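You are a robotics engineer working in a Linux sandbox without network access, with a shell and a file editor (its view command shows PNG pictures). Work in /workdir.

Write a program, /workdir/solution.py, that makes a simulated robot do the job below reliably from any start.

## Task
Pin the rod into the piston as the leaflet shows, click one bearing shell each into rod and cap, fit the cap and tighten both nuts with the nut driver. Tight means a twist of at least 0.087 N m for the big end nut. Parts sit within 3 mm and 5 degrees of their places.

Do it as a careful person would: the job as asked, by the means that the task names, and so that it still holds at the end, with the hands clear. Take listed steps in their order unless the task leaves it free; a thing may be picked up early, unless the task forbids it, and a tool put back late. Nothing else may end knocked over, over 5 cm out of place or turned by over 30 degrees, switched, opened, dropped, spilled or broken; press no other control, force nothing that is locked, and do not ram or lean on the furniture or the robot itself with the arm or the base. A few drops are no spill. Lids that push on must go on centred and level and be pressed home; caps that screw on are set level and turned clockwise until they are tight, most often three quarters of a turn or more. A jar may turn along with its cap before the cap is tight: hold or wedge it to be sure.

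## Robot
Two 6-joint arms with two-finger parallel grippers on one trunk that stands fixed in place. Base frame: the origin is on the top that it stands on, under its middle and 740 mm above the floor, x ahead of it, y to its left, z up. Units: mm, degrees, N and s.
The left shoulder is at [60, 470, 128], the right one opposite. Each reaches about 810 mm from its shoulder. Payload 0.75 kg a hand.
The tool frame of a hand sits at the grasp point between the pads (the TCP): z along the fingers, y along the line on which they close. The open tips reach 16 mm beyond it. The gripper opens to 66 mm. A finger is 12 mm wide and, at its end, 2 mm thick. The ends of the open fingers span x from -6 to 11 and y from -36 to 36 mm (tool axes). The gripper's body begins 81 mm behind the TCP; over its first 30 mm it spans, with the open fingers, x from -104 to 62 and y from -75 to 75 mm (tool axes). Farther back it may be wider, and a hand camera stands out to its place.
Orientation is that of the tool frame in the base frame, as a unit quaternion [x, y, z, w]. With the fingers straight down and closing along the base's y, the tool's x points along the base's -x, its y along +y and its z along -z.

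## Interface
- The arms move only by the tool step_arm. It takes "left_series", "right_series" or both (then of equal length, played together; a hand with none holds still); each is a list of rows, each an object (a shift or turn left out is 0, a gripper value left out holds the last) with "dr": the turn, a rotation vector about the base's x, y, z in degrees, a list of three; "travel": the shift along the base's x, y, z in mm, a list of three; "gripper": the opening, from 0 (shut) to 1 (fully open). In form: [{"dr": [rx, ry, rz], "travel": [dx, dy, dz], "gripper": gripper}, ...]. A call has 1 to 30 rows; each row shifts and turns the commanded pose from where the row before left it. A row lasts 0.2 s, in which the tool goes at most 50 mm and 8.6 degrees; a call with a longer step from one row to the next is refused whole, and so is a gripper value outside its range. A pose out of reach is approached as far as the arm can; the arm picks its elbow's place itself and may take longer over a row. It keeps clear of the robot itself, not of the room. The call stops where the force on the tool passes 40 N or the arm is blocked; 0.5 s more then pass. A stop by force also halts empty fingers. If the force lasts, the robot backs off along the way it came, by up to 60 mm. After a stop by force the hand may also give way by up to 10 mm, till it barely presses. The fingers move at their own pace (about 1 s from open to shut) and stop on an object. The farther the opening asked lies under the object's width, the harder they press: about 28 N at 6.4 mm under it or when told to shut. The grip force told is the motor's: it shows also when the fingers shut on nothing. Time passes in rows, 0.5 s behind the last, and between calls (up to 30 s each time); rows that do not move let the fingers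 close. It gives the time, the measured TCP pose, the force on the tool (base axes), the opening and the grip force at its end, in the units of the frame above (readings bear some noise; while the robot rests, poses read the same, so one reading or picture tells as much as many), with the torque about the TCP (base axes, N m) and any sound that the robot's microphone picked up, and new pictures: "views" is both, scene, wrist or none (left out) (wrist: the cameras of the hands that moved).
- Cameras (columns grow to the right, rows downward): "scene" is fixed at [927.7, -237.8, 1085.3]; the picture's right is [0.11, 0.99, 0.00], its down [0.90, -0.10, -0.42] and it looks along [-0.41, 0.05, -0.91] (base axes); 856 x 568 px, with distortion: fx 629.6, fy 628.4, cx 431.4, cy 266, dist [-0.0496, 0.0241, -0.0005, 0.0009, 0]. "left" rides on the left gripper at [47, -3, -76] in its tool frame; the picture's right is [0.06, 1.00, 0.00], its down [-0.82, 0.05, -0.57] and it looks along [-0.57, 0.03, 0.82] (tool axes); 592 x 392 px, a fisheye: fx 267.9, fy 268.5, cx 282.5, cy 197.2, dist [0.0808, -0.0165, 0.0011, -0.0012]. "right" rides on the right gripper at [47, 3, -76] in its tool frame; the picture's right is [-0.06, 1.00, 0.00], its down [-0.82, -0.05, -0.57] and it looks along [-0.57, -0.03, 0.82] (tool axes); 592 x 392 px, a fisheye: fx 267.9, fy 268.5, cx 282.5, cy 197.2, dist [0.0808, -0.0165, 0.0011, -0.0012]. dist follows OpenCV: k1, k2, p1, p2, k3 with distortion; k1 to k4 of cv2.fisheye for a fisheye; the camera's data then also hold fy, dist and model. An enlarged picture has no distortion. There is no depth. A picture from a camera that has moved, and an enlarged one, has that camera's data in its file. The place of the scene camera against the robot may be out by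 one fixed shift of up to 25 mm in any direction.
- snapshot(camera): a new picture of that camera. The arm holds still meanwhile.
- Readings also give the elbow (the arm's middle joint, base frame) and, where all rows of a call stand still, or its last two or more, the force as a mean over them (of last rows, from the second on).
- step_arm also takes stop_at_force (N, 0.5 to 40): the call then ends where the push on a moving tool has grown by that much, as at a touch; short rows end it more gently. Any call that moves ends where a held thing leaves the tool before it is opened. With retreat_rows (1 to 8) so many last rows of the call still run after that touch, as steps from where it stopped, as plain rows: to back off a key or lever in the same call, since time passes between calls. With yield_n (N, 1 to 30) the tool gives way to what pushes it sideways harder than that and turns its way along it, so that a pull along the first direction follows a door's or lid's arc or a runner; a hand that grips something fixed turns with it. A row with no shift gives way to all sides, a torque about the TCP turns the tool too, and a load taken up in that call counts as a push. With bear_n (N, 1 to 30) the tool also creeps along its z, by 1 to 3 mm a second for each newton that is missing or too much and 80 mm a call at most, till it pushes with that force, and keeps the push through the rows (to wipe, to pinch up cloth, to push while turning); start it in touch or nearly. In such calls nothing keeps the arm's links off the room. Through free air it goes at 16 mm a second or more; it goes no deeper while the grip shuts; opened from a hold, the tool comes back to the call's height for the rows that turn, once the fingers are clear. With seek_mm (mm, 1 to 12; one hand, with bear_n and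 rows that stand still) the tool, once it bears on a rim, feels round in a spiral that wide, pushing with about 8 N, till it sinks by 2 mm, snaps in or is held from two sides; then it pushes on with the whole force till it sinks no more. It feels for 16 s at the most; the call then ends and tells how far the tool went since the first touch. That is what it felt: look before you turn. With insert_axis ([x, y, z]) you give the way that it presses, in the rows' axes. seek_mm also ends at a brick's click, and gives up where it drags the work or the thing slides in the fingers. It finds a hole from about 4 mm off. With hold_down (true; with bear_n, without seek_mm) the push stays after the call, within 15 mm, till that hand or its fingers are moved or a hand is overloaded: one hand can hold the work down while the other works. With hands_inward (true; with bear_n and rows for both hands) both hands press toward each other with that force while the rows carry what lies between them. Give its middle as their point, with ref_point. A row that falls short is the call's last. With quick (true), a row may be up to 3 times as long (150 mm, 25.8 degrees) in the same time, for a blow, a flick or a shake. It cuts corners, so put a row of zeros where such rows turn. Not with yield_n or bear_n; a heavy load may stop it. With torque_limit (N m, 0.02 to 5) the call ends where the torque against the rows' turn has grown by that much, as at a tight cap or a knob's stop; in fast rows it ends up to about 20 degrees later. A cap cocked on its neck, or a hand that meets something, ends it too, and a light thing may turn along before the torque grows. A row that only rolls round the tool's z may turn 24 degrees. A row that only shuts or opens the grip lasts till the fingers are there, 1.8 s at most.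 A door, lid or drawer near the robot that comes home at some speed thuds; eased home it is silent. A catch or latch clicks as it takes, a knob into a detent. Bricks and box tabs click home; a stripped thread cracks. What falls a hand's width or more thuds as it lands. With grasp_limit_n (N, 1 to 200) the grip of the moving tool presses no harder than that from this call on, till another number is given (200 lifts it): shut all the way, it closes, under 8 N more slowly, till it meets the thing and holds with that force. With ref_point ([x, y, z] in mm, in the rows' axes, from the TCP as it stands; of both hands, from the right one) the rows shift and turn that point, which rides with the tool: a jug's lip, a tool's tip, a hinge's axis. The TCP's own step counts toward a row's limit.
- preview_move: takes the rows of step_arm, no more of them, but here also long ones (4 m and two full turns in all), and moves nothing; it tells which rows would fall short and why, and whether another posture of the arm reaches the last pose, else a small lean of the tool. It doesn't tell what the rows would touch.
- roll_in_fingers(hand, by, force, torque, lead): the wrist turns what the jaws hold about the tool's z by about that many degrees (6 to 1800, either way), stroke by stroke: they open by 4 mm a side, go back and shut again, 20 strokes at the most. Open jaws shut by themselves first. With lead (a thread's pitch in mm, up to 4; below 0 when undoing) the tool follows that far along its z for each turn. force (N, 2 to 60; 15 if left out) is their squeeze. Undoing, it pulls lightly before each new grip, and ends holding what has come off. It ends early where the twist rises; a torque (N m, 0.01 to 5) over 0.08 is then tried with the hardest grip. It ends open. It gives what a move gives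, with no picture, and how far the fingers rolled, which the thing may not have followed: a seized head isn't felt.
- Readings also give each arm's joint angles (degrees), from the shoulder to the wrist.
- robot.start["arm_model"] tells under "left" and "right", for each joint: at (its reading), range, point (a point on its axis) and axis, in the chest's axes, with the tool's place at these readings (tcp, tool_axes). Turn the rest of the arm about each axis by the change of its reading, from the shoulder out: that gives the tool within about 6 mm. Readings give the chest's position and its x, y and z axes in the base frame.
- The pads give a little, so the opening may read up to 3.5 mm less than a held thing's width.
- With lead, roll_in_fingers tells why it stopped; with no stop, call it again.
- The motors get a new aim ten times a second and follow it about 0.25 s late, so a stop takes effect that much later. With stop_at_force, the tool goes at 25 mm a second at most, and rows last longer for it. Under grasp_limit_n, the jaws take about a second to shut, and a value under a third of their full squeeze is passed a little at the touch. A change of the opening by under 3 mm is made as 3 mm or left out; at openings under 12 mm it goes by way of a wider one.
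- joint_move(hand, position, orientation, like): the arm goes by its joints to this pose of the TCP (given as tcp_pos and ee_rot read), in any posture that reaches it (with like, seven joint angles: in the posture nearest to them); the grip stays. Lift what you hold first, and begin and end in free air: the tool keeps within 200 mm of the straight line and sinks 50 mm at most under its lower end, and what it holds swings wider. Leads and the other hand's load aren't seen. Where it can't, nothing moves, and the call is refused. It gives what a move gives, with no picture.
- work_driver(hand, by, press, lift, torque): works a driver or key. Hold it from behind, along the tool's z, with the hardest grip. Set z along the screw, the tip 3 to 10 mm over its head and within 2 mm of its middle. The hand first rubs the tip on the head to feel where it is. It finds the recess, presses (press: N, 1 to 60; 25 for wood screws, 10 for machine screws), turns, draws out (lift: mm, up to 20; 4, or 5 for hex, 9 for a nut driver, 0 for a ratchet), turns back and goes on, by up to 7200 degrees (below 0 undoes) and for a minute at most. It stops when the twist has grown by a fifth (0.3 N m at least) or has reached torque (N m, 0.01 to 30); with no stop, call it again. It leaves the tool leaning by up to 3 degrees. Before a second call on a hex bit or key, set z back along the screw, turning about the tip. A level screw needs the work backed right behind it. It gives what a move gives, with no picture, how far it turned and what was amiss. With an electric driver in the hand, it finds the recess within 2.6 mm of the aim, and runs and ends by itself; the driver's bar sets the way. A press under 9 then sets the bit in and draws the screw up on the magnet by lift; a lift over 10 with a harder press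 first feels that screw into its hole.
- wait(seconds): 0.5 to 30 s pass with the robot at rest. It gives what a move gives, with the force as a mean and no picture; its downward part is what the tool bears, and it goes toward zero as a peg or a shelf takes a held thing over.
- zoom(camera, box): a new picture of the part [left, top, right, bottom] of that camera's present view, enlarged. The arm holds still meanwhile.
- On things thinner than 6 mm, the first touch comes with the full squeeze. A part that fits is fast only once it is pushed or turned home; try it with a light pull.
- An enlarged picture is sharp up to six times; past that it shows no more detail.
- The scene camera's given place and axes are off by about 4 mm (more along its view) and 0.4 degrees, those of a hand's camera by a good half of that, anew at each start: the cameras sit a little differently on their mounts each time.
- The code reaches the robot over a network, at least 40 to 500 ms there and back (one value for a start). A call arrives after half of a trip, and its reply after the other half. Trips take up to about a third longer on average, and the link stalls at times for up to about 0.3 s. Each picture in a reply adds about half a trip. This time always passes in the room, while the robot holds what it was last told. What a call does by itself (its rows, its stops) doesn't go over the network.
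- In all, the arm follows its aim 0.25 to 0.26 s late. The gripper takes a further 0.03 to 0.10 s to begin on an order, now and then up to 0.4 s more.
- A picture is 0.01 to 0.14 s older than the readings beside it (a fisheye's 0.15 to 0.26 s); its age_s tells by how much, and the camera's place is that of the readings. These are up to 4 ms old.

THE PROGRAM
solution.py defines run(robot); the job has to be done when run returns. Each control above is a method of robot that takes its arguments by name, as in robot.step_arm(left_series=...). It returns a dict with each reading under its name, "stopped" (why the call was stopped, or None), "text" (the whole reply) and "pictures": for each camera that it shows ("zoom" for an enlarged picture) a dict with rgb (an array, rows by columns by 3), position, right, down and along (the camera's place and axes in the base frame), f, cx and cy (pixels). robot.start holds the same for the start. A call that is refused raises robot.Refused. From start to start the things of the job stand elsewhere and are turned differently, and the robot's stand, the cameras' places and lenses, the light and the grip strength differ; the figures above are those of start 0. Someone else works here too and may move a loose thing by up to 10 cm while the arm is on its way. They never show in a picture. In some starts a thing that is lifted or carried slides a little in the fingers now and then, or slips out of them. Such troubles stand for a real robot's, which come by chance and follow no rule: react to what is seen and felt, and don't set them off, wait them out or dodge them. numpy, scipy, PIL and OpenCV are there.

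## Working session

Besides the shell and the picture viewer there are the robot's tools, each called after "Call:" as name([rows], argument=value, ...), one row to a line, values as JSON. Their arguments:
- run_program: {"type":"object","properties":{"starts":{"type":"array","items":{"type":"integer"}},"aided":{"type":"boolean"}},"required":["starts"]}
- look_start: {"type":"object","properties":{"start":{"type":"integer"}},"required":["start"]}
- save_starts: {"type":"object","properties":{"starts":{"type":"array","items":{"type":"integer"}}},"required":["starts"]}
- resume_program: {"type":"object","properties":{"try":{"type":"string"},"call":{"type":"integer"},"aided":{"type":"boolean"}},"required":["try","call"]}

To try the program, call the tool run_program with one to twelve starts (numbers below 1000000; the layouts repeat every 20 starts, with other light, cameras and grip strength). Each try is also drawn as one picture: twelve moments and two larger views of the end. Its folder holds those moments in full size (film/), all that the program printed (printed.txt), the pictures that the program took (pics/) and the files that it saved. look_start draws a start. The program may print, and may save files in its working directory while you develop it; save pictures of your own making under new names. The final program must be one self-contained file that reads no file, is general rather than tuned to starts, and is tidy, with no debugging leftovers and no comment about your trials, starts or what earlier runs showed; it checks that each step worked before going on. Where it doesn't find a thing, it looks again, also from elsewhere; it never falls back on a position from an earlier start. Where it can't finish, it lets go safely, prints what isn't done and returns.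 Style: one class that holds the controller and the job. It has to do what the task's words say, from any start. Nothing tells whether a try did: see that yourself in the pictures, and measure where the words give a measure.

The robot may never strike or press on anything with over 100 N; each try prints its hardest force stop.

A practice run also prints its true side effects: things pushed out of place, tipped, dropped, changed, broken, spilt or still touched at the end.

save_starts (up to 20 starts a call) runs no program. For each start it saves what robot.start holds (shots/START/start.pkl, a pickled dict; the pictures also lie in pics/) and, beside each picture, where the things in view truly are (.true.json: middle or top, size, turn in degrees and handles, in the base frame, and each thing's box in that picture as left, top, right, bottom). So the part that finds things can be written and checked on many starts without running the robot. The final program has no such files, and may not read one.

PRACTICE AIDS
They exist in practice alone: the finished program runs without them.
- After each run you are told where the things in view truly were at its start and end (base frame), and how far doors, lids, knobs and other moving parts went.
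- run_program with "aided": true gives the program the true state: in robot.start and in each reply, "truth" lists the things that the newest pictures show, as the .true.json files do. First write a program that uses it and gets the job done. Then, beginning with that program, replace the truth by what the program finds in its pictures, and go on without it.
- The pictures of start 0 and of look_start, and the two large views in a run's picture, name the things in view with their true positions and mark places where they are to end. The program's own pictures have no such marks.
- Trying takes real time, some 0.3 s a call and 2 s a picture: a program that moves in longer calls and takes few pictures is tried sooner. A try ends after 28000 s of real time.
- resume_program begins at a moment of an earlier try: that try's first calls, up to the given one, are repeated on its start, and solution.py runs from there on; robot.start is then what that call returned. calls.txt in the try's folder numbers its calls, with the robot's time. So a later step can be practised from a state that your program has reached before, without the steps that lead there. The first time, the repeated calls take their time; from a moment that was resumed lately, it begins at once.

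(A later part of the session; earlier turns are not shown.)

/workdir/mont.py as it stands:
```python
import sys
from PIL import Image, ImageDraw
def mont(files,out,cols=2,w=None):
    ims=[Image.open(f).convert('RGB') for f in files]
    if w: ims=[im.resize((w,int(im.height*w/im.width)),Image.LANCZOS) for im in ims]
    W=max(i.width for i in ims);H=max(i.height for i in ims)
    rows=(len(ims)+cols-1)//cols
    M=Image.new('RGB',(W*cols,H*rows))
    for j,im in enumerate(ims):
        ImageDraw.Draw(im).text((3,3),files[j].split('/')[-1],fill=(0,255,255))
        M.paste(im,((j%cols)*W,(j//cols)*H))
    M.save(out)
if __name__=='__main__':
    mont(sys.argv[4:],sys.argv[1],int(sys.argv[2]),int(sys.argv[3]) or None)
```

```bash
cd /workdir; awk '/=== STEP 2/{f=1} f' runs/064_start45/log.txt | cut -c1-200 | grep -vE "^\S+ \S+       " | head -60; ls runs/064_start45/ | grep -E "look_01[3-9]" | tr '\n' ' '
```

```text
[145 t189] === STEP 2 setting the rod into the piston
[145 t189] choose rod rh 16.9 20 tilt 10 head 90 x [-0.    0.98  0.17] at [ -70. -172.  133.] 4.5s
[146 t200] travel left tilt 9 head -23 x [-0.88  0.45 -0.16] at [-200.  376.  338.] 0.1s
[147 t205] travel right tilt 10 head 89 x [0.   0.98 0.17] at [ -69. -180.  173.] 0.1s
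[149 t206] look right ok pin:0.65/33 rod:0.93/166 board:0.95/269 shell 2:0.90/43 0.1s
[151 t207] look right ok rod:0.94/337 board:0.75/164 0.1s
[154 t210] look right ok rod:0.95/350 board:0.88/227 0.0s
[156 t212] settle right 0.33 in 2
[158 t213] settle right 0.78 in 1
[159 t214] fingers right 0 -> 19.9 force 32.7
[165 t219] look right ok rod:0.95/353 board:0.89/125 0.1s
[166 t224] STOP stopped in row 5 (right hand): the held thing left the tool; the commanded pose is now the measured one
[166 t224] TROUBLE Unfinished('the rod slipped out of the fingers') miss_thing:1152 < take_in:1143 < take_in:19 < play:1490 < follow:1528
[170 t228] fingers right 29 -> 28.9 force 0.1
[172 t234] travel right tilt 11 head 25 x [-0.91 -0.38 -0.18] at [-200. -334.  338.] 0.1s
[174 t234] look scene ok board:0.94/1327 0.0s
[174 t234] follow_board [-0.03 -0.28 -0.01  0.   -0.    0.  ]
[176 t240] travel right tilt 48 head 34 x [-0.46  0.88  0.13] at [-132. -183.  292.] 0.0s
[178 t241] look right ok piston:0.65/47 shell 2:0.73/8 pin:0.53/8 shell 1:0.97/28 board:0.84/420 0.0s
[180 t241] rediscover rod False  3.2s
[180 t241] inspect rod [ -42. -162.  235.]
[181 t253] travel right tilt 53 head 90 x [0.98 0.1  0.14] at [   2. -277.  119.] 0.1s
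[183 t254] look right ok driver:0.58/11 cap:0.61/11 piston:0.72/29 shell 2:0.93/54 pin:0.88/23 shell 1:0.81/77 board:0.88/529 0.1s
[184 t254] rediscover rod False  0.3s
[184 t254] rediscover rod False  3.1s
[185 t254] rediscover rod False  0.3s
[185 t254] rediscover rod False  3.5s
[187 t271] travel right tilt 11 head 25 x [-0.9  -0.39 -0.19] at [-201. -335.  338.] 0.0s
[188 t271] inspect rod [-177 -267   20]
[189 t276] travel right tilt 18 head 28 x [ 0.6  -0.8   0.05] at [-194. -323.  152.] 0.0s
[191 t277] look right ok pin:0.79/26 shell 1:0.83/20 board:0.84/293 shell 2:0.78/51 0.0s
[192 t277] rediscover rod False  0.4s
[192 t277] rediscover rod False  3.2s
[193 t277] rediscover rod False  0.3s
[193 t277] rediscover rod False  3.6s
[193 t277] inspect rod [-168 -180   20]
[194 t290] travel right tilt 26 head 49 x [ 0.85 -0.52  0.08] at [-175. -254.  158.] 0.0s
[196 t292] look right ok piston:0.43/9 driver:0.97/28 board:0.66/424 cap:0.85/11 0.4s
[197 t292] rediscover rod False  0.2s
[197 t292] rediscover rod False  1.5s
[198 t292] rediscover rod False  0.2s
[198 t292] rediscover rod False  1.9s
[198 t292] inspect rod [-420  414   20]
[199 t305] travel right tilt 11 head 26 x [-0.9  -0.39 -0.19] at [-201. -336.  339.] 0.0s
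[200 t310] travel left tilt 17 head -146 x [ 0.4  -0.91  0.05] at [-366.  400.  151.] 0.0s
[202 t312] look left FAIL  0.1s
[203 t312] rediscover rod False  0.2s
[203 t312] rediscover rod False  1.8s
[204 t312] rediscover rod False  0.4s
[204 t312] rediscover rod False  2.8s
[204 t312] inspect rod [-420  360   20]
[205 t321] travel left tilt 31 head -141 x [ 0.51 -0.85  0.09] at [-338.  373.  138.] 0.0s
[207 t322] look left FAIL  0.1s
[208 t322] rediscover rod False  0.2s
[208 t322] rediscover rod False  1.7s
[209 t322] rediscover rod False  0.1s
[209 t322] rediscover rod False  1.0s
[209 t322] inspect rod [-40 -85   0]
[210 t335] travel left tilt 32 head -77 x [-0.92 -0.37  0.09] at [-96. -24. 151.] 0.0s
[212 t336] look left ok piston:0.85/254 pin:0.83/15 shell 1:0.89/24 board:0.87/851 0.0s
look_0145_left.jpg look_0145_scene.jpg look_0149_right.jpg look_0151_right.jpg look_0154_right.jpg look_0165_right.jpg look_0174_scene.jpg look_0178_right.jpg look_0180_right_re.jpg look_0180_scene_re.jpg look_0183_right.jpg look_0184_right_re.jpg look_0185_scene_re.jpg look_0191_right.jpg look_0192_right_re.jpg look_0193_scene_re.jpg look_0196_right.jpg look_0197_right_re.jpg look_0198_scene_re.jpg 
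```

```bash
cd /workdir; python mont.py pics/m.png 2 800 runs/064_start45/look_0180_right_re.jpg runs/064_start45/look_0180_scene_re.jpg runs/064_start45/look_0183_right.jpg runs/064_start45/look_0184_right_re.jpg runs/064_start45/look_0185_scene_re.jpg runs/064_start45/look_0174_scene.jpg; ls runs/064_start45/ | grep -v look_ | tr '\n' ' '; cat runs/064_start45/printed.txt | tail -12 | cut -c1-600
```

```text
calls.pkl calls.txt ck_s1.pkl ck_s2.pkl film film.png log.txt moves.pkl pics printed.txt solution.py   File "/workdir/dev/core.py", line 1685, in travel
    stopped = self.follow(side, way, 30 if self.load(side) else 45, gaps={0: gap})["stopped"]
              ~~~~~~~~~~~^^^^^^^^^^^^^^^^^^^^^^^^^^^^^^^^^^^^^^^^^^^^^^^^^^^^^^^^^
  File "/workdir/dev/core.py", line 1528, in follow
    return self.play(side, self.commands(side, way), **options)
           ~~~~~~~~~^^^^^^^^^^^^^^^^^^^^^^^^^^^^^^^^^^^^^^^^^^^
  File "/workdir/dev/core.py", line 1490, in play
    reply = self.take_in(self.robot.step_arm(**{side + "_series": list(part)}, **options))
  File "/workdir/dev/dv.py", line 15, in take_in
    if s.t>s.time_limit: s.log('TIME LIMIT'); raise TimeoutError('dev time limit')
                                              ^^^^^^^^^^^^^^^^^^^^^^^^^^^^^^^^^^^^
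TimeoutError: dev time limit
```

View /workdir/pics/m.png

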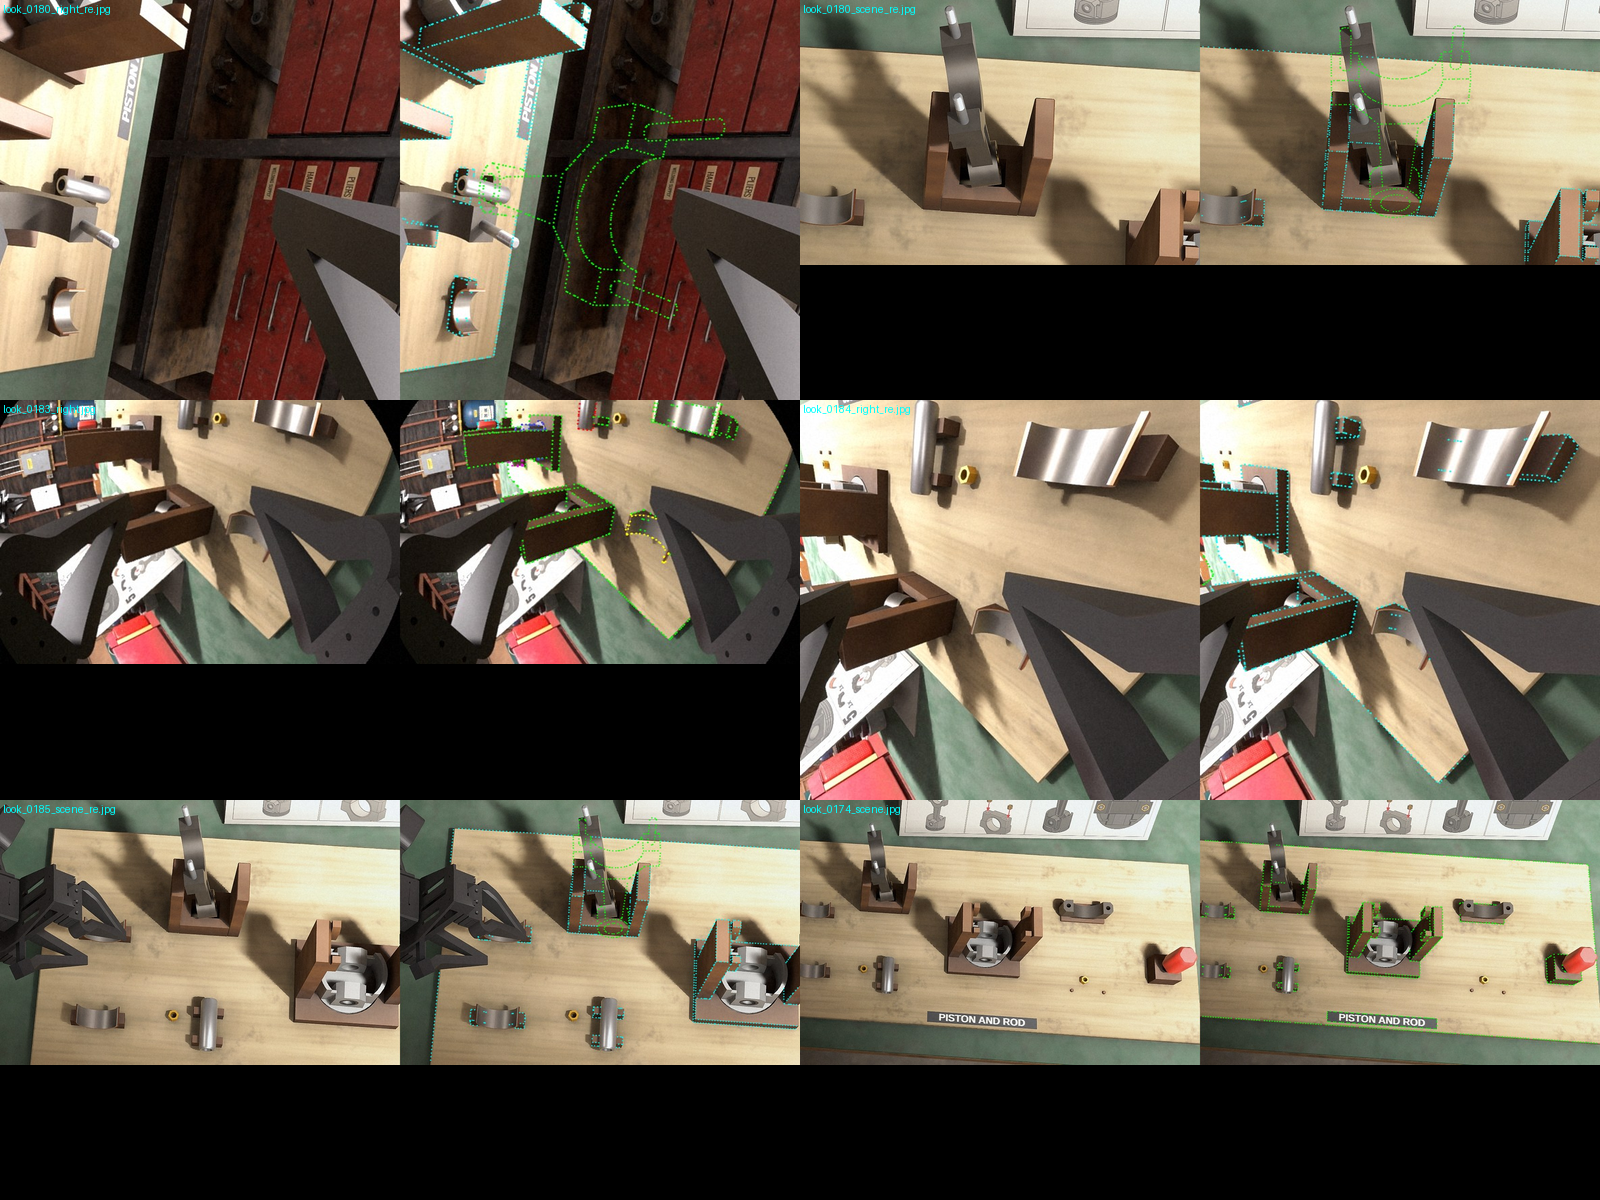

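```bash
cd /workdir; sed -n 1,292p src/a_geometry.py | grep -vE '^\s*$' | sed -n '1,400p' | awk '/^def (project|visible_edges|edge_pixels|edge_image|apart|box_points|frame|flattened|spin|pose|camera_pose|hidden|seen_edges)\(/{f=1} /^def /{if($0!~/^def (project|visible_edges|edge_pixels|edge_image|apart|box_points|frame|flattened|spin|pose|camera_pose|hidden|seen_edges)\(/)f=0} f'; grep -n "^def " src/a_geometry.py | cut -c1-110; cat dev/x_drop.py; ls runs | grep 063
```

```text
def pose(shift=(0, 0, 0), turn=(0, 0, 0)):
    """A 4 x 4 pose from a shift (mm) and a rotation vector (degrees)."""
    out = np.eye(4)
    out[:3, :3] = cv2.Rodrigues(np.radians(np.asarray(turn, float)))[0]
    out[:3, 3] = shift
    return out
def frame(origin, x, y, z):
    out = np.eye(4)
    out[:3] = np.array([x, y, z, origin], float).T
    return out
def spin(axis, angles):
    """Poses that are turned about axis 0, 1 or 2, one for each angle."""
    c, s = np.cos(np.radians(angles)), np.sin(np.radians(angles))
    i, j = (axis + 1) % 3, (axis + 2) % 3
    out = np.zeros(np.shape(c) + (4, 4)) + np.eye(4)
    out[..., i, i], out[..., i, j], out[..., j, i], out[..., j, j] = c, -s, s, c
    return out
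def flattened(T, height=0):
    """The part of a pose that is a slide over the table, with this share of its height."""
    out = spin(2, np.degrees(np.arctan2(T[..., 1, 0] - T[..., 0, 1], T[..., 0, 0] + T[..., 1, 1])))
    out[..., :3, 3] = T[..., :3, 3] * [1, 1, height]
    return out
def apart(places, distance):
    """The places in turn, but for those that lie near an earlier one."""
    earlier = []
    for place in places:
        if all(norm((place - other)[:2]) > distance for other in earlier):
            earlier.append(place)
            yield place
# ---------------------------------------------------------------- shapes
def camera_pose(picture):
    T = frame(picture["position"], picture["right"], picture["down"], picture["along"])
    u, _, v = np.linalg.svd(T[:3, :3])
    T[:3, :3] = u @ v
    return T
def project(picture, points):
    """Pixels of points given in the camera's axes."""
    points = np.asarray(points, float).reshape(-1, 3)
    depth = np.maximum(points[:, 2:], 1e-3)
    flat = points[:, :2] / depth
    k = picture.get("dist")
    if picture.get("model") == "fisheye":
        r = np.maximum(np.linalg.norm(flat, axis=1, keepdims=True), 1e-9)
        a = np.arctan(r)
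        flat = flat / r * a * (1 + k[0] * a ** 2 + k[1] * a ** 4 + k[2] * a ** 6 + k[3] * a ** 8)
    elif k is not None:
        r2 = np.minimum((flat ** 2).sum(1, keepdims=True), 2.0)
        x, y = flat[:, :1], flat[:, 1:]
        flat = (flat * (1 + k[0] * r2 + k[1] * r2 ** 2 + k[4] * r2 ** 3)
                + np.c_[2 * k[2] * x * y + k[3] * (r2 + 2 * x * x), k[2] * (r2 + 2 * y * y) + 2 * k[3] * x * y])
    return flat * [picture["f"], picture.get("fy", picture["f"])] + [picture["cx"], picture["cy"]]
def hidden(points, solids, slack=0.6):
    """Which points lie behind one of the solids, all given in the camera's axes."""
    distance = np.linalg.norm(points, axis=1)
    way = (points / distance[:, None]).astype(np.float32)
    out = np.zeros(len(points), bool)
    for triangles, facing in solids:
        offset = (triangles[:, 0] * facing).sum(1)
        front = (offset < -1e-6) & (triangles[:, :, 2].max(1) > 0)
        if not front.any():
            continue
        corners, facing, offset = triangles[front], facing[front], offset[front]
        centre = corners.reshape(-1, 3).mean(0)
        radius = np.linalg.norm(corners - centre, axis=2).max()
        near = np.nonzero(np.linalg.norm(np.cross(way, centre), axis=1) < radius)[0]
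        walls = np.cross(corners, np.roll(corners, -1, 1))
        volume = (walls[:, 0] * corners[:, 2]).sum(1)
        walls = (walls * np.sign(volume)[:, None, None]).astype(np.float32)
        w = way[near]
        i, j = np.nonzero((w @ walls[:, 0].T > 0) & (w @ walls[:, 1].T > 0) & (w @ walls[:, 2].T > 0))
        reach = offset[j] / np.minimum((w[i] * facing[j]).sum(1), -1e-9)
        crossings = -np.sign(volume[j]) * (reach < distance[near[i]] - slack)
        out[near] |= np.bincount(i, crossings, len(near)) > 0.5
    return out
def visible_edges(picture, camera, bodies, spacing=4.0):
    """For each (shape, pose), the numbers of its edge points that the picture should show."""
    height, width = picture["rgb"].shape[:2]
    back = inv(camera)
    local = [back @ T for _, T in bodies]
    solids = [(apply(L, s.triangles), s.facing @ L[:3, :3].T) for (s, _), L in zip(bodies, local)]
    out = []
    for (shape, _), L in zip(bodies, local):
        sight = unit(shape.points - inv(L)[:3, 3])
        a, b = (sight * shape.left).sum(1), (sight * shape.right).sum(1)
        index = np.nonzero((a * b < 0) | shape.sharp & (np.minimum(a, b) < 0))[0]
        points = apply(L, shape.points[index])
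        pixels = project(picture, points)
        keep = ((points[:, 2] > 8) & (unit(points)[:, 2] > 0.47) & (pixels > 4).all(1)
                & (pixels < [width - 5, height - 5]).all(1)
                & (np.abs((sight[index] * shape.tangents[index]).sum(1)) < 0.97))
        index, points, pixels = index[keep], points[keep], pixels[keep]
        keep = ~hidden(points, solids)
        index, pixels = index[keep], pixels[keep]
        out.append(index[np.unique((pixels // spacing) @ [1, 4096], return_index=True)[1]])
    return out
def edge_pixels(picture, L, shape, index):
    """Pixels and picture normals of a shape's edge points, at pose L in the camera's axes."""
    pixels = project(picture, apply(L, shape.points[index]))
    along = unit(project(picture, apply(L, shape.points[index] + 0.05 * shape.tangents[index])) - pixels)
    return pixels, np.c_[-along[:, 1], along[:, 0]]
def edge_image(picture):
    """The picture as the edge search reads it: dark tones lifted, lightly smoothed."""
    if "tones" not in picture:
        picture["tones"] = cv2.GaussianBlur(16 * np.sqrt(picture["rgb"].astype(np.float32) + 6), (0, 0), 0.7)
    return picture["tones"]
16:def pose(shift=(0, 0, 0), turn=(0, 0, 0)):
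24:def frame(origin, x, y, z):
30:def inv(T):
37:def apply(T, points):
41:def turn_of(T):
46:def twist_of(T):
51:def spin(axis, angles):
60:def flattened(T, height=0):
67:def unit(v):
72:def norm(v):
76:def apart(places, distance):
87:def loft(rings, step=1.5, bare=(), crease=24):
115:def edge_points(edges, step, crease, triangles=np.zeros((0, 3, 3)), facing=np.zeros((0, 3))):
125:def lift(outline, axis, height):
130:def prism(outline, axis, low, high, **options):
134:def rectangle(u0, u1, v0, v1):
138:def block(x0, x1, y0, y1, z0, z1, **options):
142:def arc(radius, start=0, end=360, count=32, centre=(0, 0)):
147:def lathe(profile, axis, centre=(0, 0), count=32, **options):
152:def marking(outline, axis, height, side, step=1.5):
161:def moved(T, shape):
168:def joined(shapes):
172:def trimmed(shape, keep):
180:def camera_pose(picture):
187:def project(picture, points):
205:def rays(picture, pixels):
215:def hidden(points, solids, slack=0.6):
240:def visible_edges(picture, camera, bodies, spacing=4.0):
263:def edge_pixels(picture, L, shape, index):
270:def edge_image(picture):
277:def edge_candidates(picture, pixels, normals, reach, count=4):
from dv import *
class Drop(Dev):
    time_limit=1700
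    def drop(s,side):
        name=s.load(side); s.drops.pop(name); s.log('DROP',name,twist_of(s.where(name)))
        g=(s.arms[side].gap+5)/66
        s.robot.step_arm(**{side+'_series':[{'gripper':min(g,1)},{},{}]})
        s.take_in(s.robot.step_arm(**{side+'_series':[{'gripper':0}]}))
        s.log('NOT DROPPED',s.arms[side].gap)
    def follow(s,side,corners,step,**o):
        if s.drops.get(s.load(side))=='way':
            super().follow(side,corners[:int(len(corners)*s.dice.uniform(0.1,1))+1],step,**o); s.drop(side)
        return super().follow(side,corners,step,**o)
    def lift(s,name,way):
        super().lift(name,way)
        if s.drops.get(name)=='lift': s.drop(s.holder(name))
def run(robot):
    k=int(os.getcwd().split('start')[-1]); J=Drop(Rec(robot)); J.dice=np.random.default_rng(k)
    J.drops={n:J.dice.choice(['way','lift']) for n in PARTS}; J.log(J.drops)
    def only_fetch(name,lift,places,before):
        def step():
            if name in NUTS and not J.holder(name): J.lost.add(name)
            side,k=J.fetch(name,lift,places,before)
            J.travel(side,J.tool_for(name,pose(before[0])@pose(10*Z)@places[k]))
            J.log('ARRIVED',name)
        return step
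    def driver():
        if 'driver' in J.drops: only_fetch('driver',[38*Z],pose((0,31,200))@SIXTHS,[15*Z])()
        J.stow_driver()
    J.attempt(J.prepare,2)
    if k%2: steps=[('piston',J.turn_piston),('rod',J.set_rod),('pin',J.insert_pin)]
    else: steps=[('shell',lambda:J.fit_shell('shell 1','cap')),('nut',only_fetch('nut 1',[20*Z],pose((0,31,197))@spin(2,range(0,60,10)),[15*Z])),('driver',driver),
        ('cap',only_fetch('cap',[38*Z],pose(171*Z)@spin(0,180)@HALVES,[35*Z]))]
    for text,step in steps:
        J.log('=== STEP',text); r=J.attempt(step,4); J.log('RESULT',text,r); print('RESULT',text,r)
        J.attempt(J.withdraw,1)
        if r and text=='piston': J.put('piston',spin(2,180),HOME_DOUBTS['piston']); J.lost.discard('piston'); J.set_rod=None
        if r and k%2:
            rest=[('rod',only_fetch('rod',[42*Z],pose(166*Z)@HALVES,[42*Z])),('pin',only_fetch('pin',[25*Z],pose((-15,0,46))@spin(2,180)@spin(0,range(0,360,5)),[-46*X]))]
            for t2,s2 in rest[['piston','rod','pin'].index(text):]:
                J.log('=== STEP',t2); r=J.attempt(s2,4); J.log('RESULT',t2,r); print('RESULT',t2,r); J.attempt(J.withdraw,1)
            break
063_start10
063_start13
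063_start17
063_start2
063_start3
063_start4
063_start6
063_start9
```

```bash
cd /workdir; sed -n '/^def rays/,/^def hidden/p' src/a_geometry.py; head -14 src/a_geometry.py; grep -n "^def box_points" -A8 src/d_arm.py; for r in runs/063_start* runs/064_start* runs/061*; do echo $r; grep -E "DROP|located|RESULT|slipped out|not to be found" $r/log.txt | cut -c1-130 | awk '!s[$3 $4 $5 $6]++' ; done
```

```text
def rays(picture, pixels):
    """Unit directions, in the camera's axes, of pixels."""
    pixels = np.asarray(pixels, float).reshape(-1, 1, 2)
    K = np.array([[picture["f"], 0, picture["cx"]], [0, picture.get("fy", picture["f"]), picture["cy"]], [0, 0, 1]])
    k = np.asarray(picture.get("dist", np.zeros(5)), float)
    undo = cv2.fisheye.undistortPoints if picture.get("model") == "fisheye" else cv2.undistortPoints
    flat = undo(pixels, K, k).reshape(-1, 2)
    return unit(np.c_[flat, np.ones(len(flat))])


def hidden(points, solids, slack=0.6):
import functools
import itertools
from types import SimpleNamespace as Record

import cv2
import numpy as np
from scipy.linalg import block_diag
from scipy.ndimage import maximum_filter
from scipy.spatial.transform import Rotation

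X, Y, Z = np.eye(3)


# ---------------------------------------------------------------- poses
93:def box_points(boxes, step):
94-    """Points all over the faces of boxes."""
95-    out = []
96-    for box in boxes:
97-        grid = np.stack(np.meshgrid(*[np.linspace(a, b, int((b - a) / step) + 2) for a, b in box.reshape(3, 2)]), -1)
98-        grid = grid.reshape(-1, 3)
99-        out.append(grid[np.isclose(np.repeat(grid, 2, 1), box).any(1)])
100-    return np.concatenate(out)
101-
runs/063_start10
[55 t76] DROP shell 1 [  60.01 -270.28   74.79    6.63   -0.37    0.32]
[57 t80] TROUBLE Unfinished('the shell 1 slipped out of the fingers') miss_thing:1139 < take_in:1134 < take_in:19 < drop:9 < lift:
[71 t98] located shell 1 [  61.36 -269.97   47.32    5.39    2.34   -4.  ]
[140 t195] RESULT shell None
[145 t209] located nut 1 [-153.89  -26.49   15.1    -0.06   -0.03  -36.8 ]
[165 t240] DROP nut 1 [ -92.17  -55.43  183.11   22.84   -2.47 -100.33]
[167 t243] TROUBLE Unfinished('the nut 1 slipped out of the fingers') miss_thing:1139 < take_in:1134 < take_in:19 < drop:9 < follo
[192 t280] located nut 1 [-63.42 110.84  15.04  -0.03  -0.06 -99.99]
[222 t326] located nut 1 [-101.9   272.54   15.04    0.01   -0.01  -71.8 ]
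[297 t421] RESULT nut None
[326 t461] DROP driver [ 20.52 280.04  53.15   1.37  -0.41  12.  ]
[328 t464] NOT DROPPED 26.8
[329 t467] TROUBLE Unfinished('the driver slipped out of the fingers') miss_thing:1139 < take_in:1134 < take_in:19 < play:1453 < f
[436 t672] located driver [-325.87  208.78   13.2    76.13   60.39   59.2 ]
[447 t684] RESULT driver no hand can bring the driver to its place
[464 t708] DROP cap [-56.95 177.01 183.35 -30.1  -44.52 -35.32]
[466 t711] TROUBLE Unfinished('the cap slipped out of the fingers') miss_thing:1139 < take_in:1134 < take_in:19 < drop:9 < follow:
[484 t738] located cap [-11.07 125.51  25.    32.91  85.59 -32.83]
[495 t749] RESULT cap no hand can bring the cap to its place
runs/063_start13
[56 t75] DROP piston [-54.75  -1.3   56.29   0.84  -0.48  -4.19]
[58 t78] TROUBLE Unfinished('the piston slipped out of the fingers') miss_thing:1139 < take_in:1134 < take_in:19 < drop:9 < lift:1
[180 t301] TROUBLE Unfinished('the piston is not to be found') check:2105 < locate:2017 < locate:94 < sits:2059 < turn_piston:2110
[195 t327] located piston [-59.24  -1.47   9.49   0.49 -14.99  -4.25]
[201 t334] RESULT piston there is no free way for the left arm
[223 t359] DROP rod [ -70.02 -160.78  185.32   -0.22    0.07    0.27]
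[225 t365] TROUBLE Unfinished('the rod slipped out of the fingers') miss_thing:1139 < take_in:1134 < take_in:19 < drop:9 < lift:17
[239 t381] located rod [ -70.12 -159.63  151.91    0.08    0.1    -0.31]
[282 t459] RESULT rod None
[314 t510] DROP pin [  60.46 -149.71   61.06    0.02   -0.04   -0.04]
[316 t513] TROUBLE Unfinished('the pin slipped out of the fingers') miss_thing:1139 < take_in:1134 < take_in:19 < drop:9 < lift:17
[330 t530] located pin [  60.94 -149.84   34.37    0.32    0.2     0.1 ]
[378 t600] RESULT pin None
runs/063_start17
[56 t82] DROP piston [-55.35  -0.2   56.82   0.97  -0.39  -4.23]
[58 t86] TROUBLE Unfinished('the piston slipped out of the fingers') miss_thing:1139 < take_in:1134 < take_in:19 < drop:9 < lift:1
[76 t115] located piston [-56.26   0.25   9.85   0.62 -15.62  -3.85]
[87 t127] RESULT piston no hand can bring the piston to its place
[110 t154] DROP rod [ -69.58 -159.67  195.33   -0.07   -0.08    0.24]
[112 t158] NOT DROPPED 17.0
[262 t495] TROUBLE Unfinished('the rod is not to be found') check:2105 < locate:2017 < locate:94 < fetch:1959 < step:24
[524 t1115] RESULT rod the rod is not to be found
[543 t1151] DROP pin [ 12.35 -88.1  258.55  25.13 -11.74   5.92]
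[545 t1154] TROUBLE Unfinished('the pin slipped out of the fingers') miss_thing:1139 < take_in:1134 < take_in:19 < drop:9 < follow
[577 t1207] located pin [  -2.85 -265.46   24.      0.01    0.01  -44.4 ]
[617 t1282] RESULT pin None
runs/063_start2
[57 t81] DROP shell 1 [-136.93  -60.33  278.39    3.8    -5.07    7.69]
[59 t84] TROUBLE Unfinished('the shell 1 slipped out of the fingers') miss_thing:1139 < take_in:1134 < take_in:19 < drop:9 < follo
[77 t114] located shell 1 [-124.32  -76.19   38.51   -0.02    0.02   72.34]
[126 t167] RESULT shell None
[131 t180] located nut 1 [-63.26  98.05  15.06   0.    -0.01  18.94]
[150 t200] DROP nut 1 [-88.87  73.12  66.17  -2.19   0.23   5.99]
[152 t203] TROUBLE Unfinished('the nut 1 slipped out of the fingers') miss_thing:1139 < take_in:1134 < take_in:19 < drop:9 < follo
[166 t220] located nut 1 [-88.34  73.71  15.17  -0.17   0.08   6.19]
[187 t248] RESULT nut None
[213 t281] DROP driver [ 19.04 242.15  67.8    0.12   3.72  -6.58]
[215 t284] TROUBLE Unfinished('the driver slipped out of the fingers') miss_thing:1139 < take_in:1134 < take_in:19 < drop:9 < foll
[229 t300] located driver [ 19.67 239.77  15.01   0.04  -0.02  -8.21]
[265 t337] RESULT driver None
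[283 t364] DROP cap [  4.37  97.23 236.42  24.62 -59.84 -49.32]
[285 t366] TROUBLE Unfinished('the cap slipped out of the fingers') miss_thing:1139 < take_in:1134 < take_in:19 < drop:9 < follow:
[303 t389] located cap [ -6.08 105.69  43.98   0.    -0.   -30.95]
[314 t400] RESULT cap no hand can bring the cap to its place
runs/063_start3
[54 t88] DROP piston [-55.02  -0.42  56.93   0.82  -0.22  -3.85]
[56 t92] TROUBLE Unfinished('the piston slipped out of the fingers') miss_thing:1139 < take_in:1134 < take_in:19 < drop:9 < lift:1
[74 t124] located piston [-57.     0.39   9.94   0.36 -15.69  -2.99]
[85 t138] RESULT piston no hand can bring the piston to its place
[105 t177] DROP rod [-116.97 -148.13  335.92    5.65  -31.61   33.91]
[107 t181] TROUBLE Unfinished('the rod slipped out of the fingers') miss_thing:1139 < take_in:1134 < take_in:19 < drop:9 < follow:
[132 t227] located rod [-168.71   37.9    25.01  -98.05   44.89   98.07]
[160 t272] RESULT rod None
[201 t338] DROP pin [  6.99 -98.77 271.8   14.6  -21.67  13.45]
[203 t342] TROUBLE Unfinished('the pin slipped out of the fingers') miss_thing:1139 < take_in:1134 < take_in:19 < drop:9 < follow:
[222 t370] located pin [  42.27 -113.09   24.     -0.     -0.01   -5.86]
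[268 t470] RESULT pin None
runs/063_start4
[56 t82] DROP shell 1 [  60.95 -270.81   74.19   -1.71   -0.01    0.08]
[58 t86] TROUBLE Unfinished('the shell 1 slipped out of the fingers') miss_thing:1139 < take_in:1134 < take_in:19 < drop:9 < lift:
[72 t105] located shell 1 [  61.44 -269.79   46.79   -2.46   -0.26   -1.05]
[146 t210] RESULT shell None
[151 t224] located nut 1 [-132.58  189.15   15.05    0.      0.01    1.64]
[170 t251] DROP nut 1 [-61.51 106.26 136.87   8.53  -1.16  15.49]
[172 t254] TROUBLE Unfinished('the nut 1 slipped out of the fingers') miss_thing:1139 < take_in:1134 < take_in:19 < drop:9 < follo
[197 t295] located nut 1 [-26.44 112.05  20.04 -41.53  82.87  41.52]
[232 t346] located nut 1 [ -30.33  252.99   20.03 -106.31   35.1   106.33]
[261 t392] located nut 1 [-71.48 224.03  20.02 -85.72  56.94  85.73]
[311 t458] RESULT nut None
[336 t496] DROP driver [ 20.76 278.87  53.59   0.5   -0.94  -0.18]
[338 t499] NOT DROPPED 30.8
[385 t548] RESULT driver None
[404 t576] DROP cap [-68.31 160.14  87.2   -0.33  -0.34  -0.32]
[406 t579] TROUBLE Unfinished('the cap slipped out of the fingers') miss_thing:1139 < take_in:1134 < take_in:19 < drop:9 < lift:17
[420 t599] located cap [-68.24 160.01  48.4    0.     0.09  -0.26]
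[457 t669] RESULT cap None
runs/063_start6
[58 t87] DROP shell 1 [  60.68 -270.78   73.61    1.1     0.08   -0.38]
[60 t91] TROUBLE Unfinished('the shell 1 slipped out of the fingers') miss_thing:1139 < take_in:1134 < take_in:19 < drop:9 < lift:
[74 t113] located shell 1 [  63.13 -269.93   46.67   -3.52    0.73   -1.29]
[150 t223] RESULT shell None
[155 t237] located nut 1 [-32.12 243.17  15.05   0.05  -0.01  17.29]
[177 t268] DROP nut 1 [-44.58 238.91  39.89  -0.18   0.07  18.6 ]
[179 t271] TROUBLE Unfinished('the nut 1 slipped out of the fingers') miss_thing:1139 < take_in:1134 < take_in:19 < drop:9 < follo
[193 t291] located nut 1 [-45.56 239.89  14.77  -0.04   0.04  18.82]
[211 t320] RESULT nut None
[236 t357] DROP driver [ 20.81 280.42  53.31   0.83  -1.77   1.95]
[238 t362] TROUBLE Unfinished('the driver slipped out of the fingers') miss_thing:1139 < take_in:1134 < take_in:19 < drop:9 < lift
[257 t393] located driver [ -1.81 300.03  28.8   80.97 -46.58 -46.57]
[282 t431] located driver [  9.26 290.32  35.75  80.45 -55.58 -51.84]
[423 t726] TROUBLE Unfinished('the driver is not to be found') check:2105 < locate:2017 < locate:94 < sits:2059 < stow_driver:2444
[423 t726] RESULT driver the driver is not to be found
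[448 t770] DROP cap [ -57.85  208.47  231.7   117.12  -34.83 -100.67]
[450 t772] NOT DROPPED 19.9
[536 t938] RESULT cap None
runs/063_start9
[56 t80] DROP piston [-77.87 262.15  37.47  -0.22  -0.19  88.42]
[58 t83] TROUBLE Unfinished('the piston slipped out of the fingers') miss_thing:1139 < take_in:1134 < take_in:19 < drop:9 < follow
[72 t100] located piston [-79.22 261.34   0.41   0.15   0.19  89.06]
[124 t166] RESULT piston None
[148 t195] DROP rod [ -69.17 -160.83  194.53   -0.08    0.01   -0.04]
[150 t198] TROUBLE Unfinished('the rod slipped out of the fingers') miss_thing:1139 < take_in:1134 < take_in:19 < drop:9 < lift:17
[164 t213] located rod [ -70.42 -160.1   151.77   -0.07   -0.11   -0.51]
[251 t322] RESULT rod None
[275 t357] DROP pin [  60.76 -149.83   61.2     0.25   -0.14   -0.13]
[277 t360] TROUBLE Unfinished('the pin slipped out of the fingers') miss_thing:1139 < take_in:1134 < take_in:19 < drop:9 < lift:17
[291 t377] located pin [  61.47 -150.     34.6    -1.16    0.11   -0.01]
[361 t464] RESULT pin None
runs/064_start22
[496 t665] located nut 1 [ 12.73 165.38  15.03  -0.05  -0.04 -21.36]
[582 t770] located nut 2 [-62.89  98.04  15.04   0.     0.01  19.11]
runs/064_start23
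[360 t505] TROUBLE Unfinished('the shell 2 slipped out of the fingers') miss_thing:1152 < take_in:1143 < take_in:19 < play:1490 < 
[378 t535] located shell 2 [ -12.31 -286.6    38.49   -0.03    0.03  -73.18]
[673 t938] located nut 1 [-134.51  200.43   15.02    0.     -0.04  -28.33]
[713 t991] TROUBLE Unfinished('the nut 1 slipped out of the fingers') miss_thing:1152 < take_in:1143 < take_in:19 < play:1490 < fo
[796 t1141] located nut 1 [-165.05  141.91   15.04   -0.02    0.02   21.56]
runs/064_start24
[502 t697] located nut 1 [-132.54  189.38   15.05    0.     -0.03    1.46]
[564 t774] located nut 2 [ 12.43 161.31  15.08   0.03  -0.04 -29.19]
runs/064_start26
[88 t150] located piston [-52.33 259.86   5.38  -9.43  -0.2   93.23]
[160 t278] TROUBLE Unfinished('the rod slipped out of the fingers') miss_thing:1152 < take_in:1143 < take_in:19 < command:1536 < m
[174 t297] located rod [ -70.84 -159.6   152.11    0.06   -0.1    -0.08]
[210 t351] located rod [ -71.37 -159.49  152.3     0.11   -0.4    -0.22]
[639 t1075] located nut 2 [-31.57 242.77  15.06   0.05  -0.01  16.55]
[713 t1189] located nut 1 [-135.42  -72.72   15.05   -0.     -0.01  -20.8 ]
[743 t1247] located nut 1 [-103.6  -137.57   15.1    -0.     -0.05  -22.65]
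runs/064_start28
[465 t576] TROUBLE Unfinished('the cap slipped out of the fingers') miss_thing:1152 < take_in:1143 < take_in:19 < play:1490 < foll
[484 t603] located cap [-128.8    35.85   25.02   58.19   75.64  -58.29]
[549 t690] located nut 2 [-62.71 229.94  15.05   0.02  -0.03 -12.46]
[602 t751] located nut 1 [-106.81   86.54   15.05   -0.     -0.01   16.85]
[900 t1208] located driver [-50.91 -41.21  32.97  58.64  80.52  56.2 ]
runs/064_start29
[505 t616] located nut 2 [-121.34  159.28   15.02    0.01   -0.02  -18.01]
[555 t671] located nut 1 [-115.95   17.67   15.03   -0.02    0.02   39.14]
runs/064_start45
[80 t105] TROUBLE Unfinished('the piston slipped out of the fingers') miss_thing:1152 < take_in:1143 < take_in:19 < command:1536 <
[94 t122] located piston [-54.39 261.59   0.22   0.12   0.13  93.57]
[166 t224] TROUBLE Unfinished('the rod slipped out of the fingers') miss_thing:1152 < take_in:1143 < take_in:19 < play:1490 < foll
[307 t646] TROUBLE Unfinished('the rod is not to be found') check:1148 < locate:2096 < locate:94 < sits:2138 < set_rod:2217
runs/064_start96
[289 t474] TROUBLE Unfinished('the pin slipped out of the fingers') miss_thing:1152 < take_in:1143 < take_in:19 < command:1536 < m
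[303 t491] located pin [-125.83 -200.52   23.14    1.21    1.34   92.7 ]
[660 t1136] located pin [-145.46 -274.37   24.      0.     -0.     66.33]
runs/061_start31
[480 t627] located nut 1 [138.63 221.63   0.05  -0.05   0.01 -13.61]
[519 t676] located nut 1 [140.7  213.45   0.05  -0.04   0.02  25.83]
[547 t716] located nut 1 [-25.54 117.76  15.01  -0.04   0.04  -2.34]
[591 t767] located nut 2 [ 25.61 198.35  15.04  -0.04  -0.07  -6.68]
runs/061_start47
[425 t665] TROUBLE Unfinished('the shell 1 slipped out of the fingers') miss_thing:1139 < take_in:1134 < take_in:19 < pause:1315 <
[443 t695] located shell 1 [ 107.52 -274.66   23.95   -3.72   86.77   11.01]
[571 t900] located nut 1 [-136.94   81.15   15.04   -0.      0.07  -16.46]
[619 t970] located nut 2 [ -32.01 -123.62   15.06   -0.06   -0.    -12.09]
runs/061_start55
[480 t622] located nut 2 [-119.7    21.59   15.04   -0.     -0.03   20.57]
[551 t702] located nut 1 [94.04  2.41 15.02 -0.   -0.07 41.34]
[585 t747] located nut 1 [   4.31 -257.92   15.04    0.02   -0.04   64.32]
```

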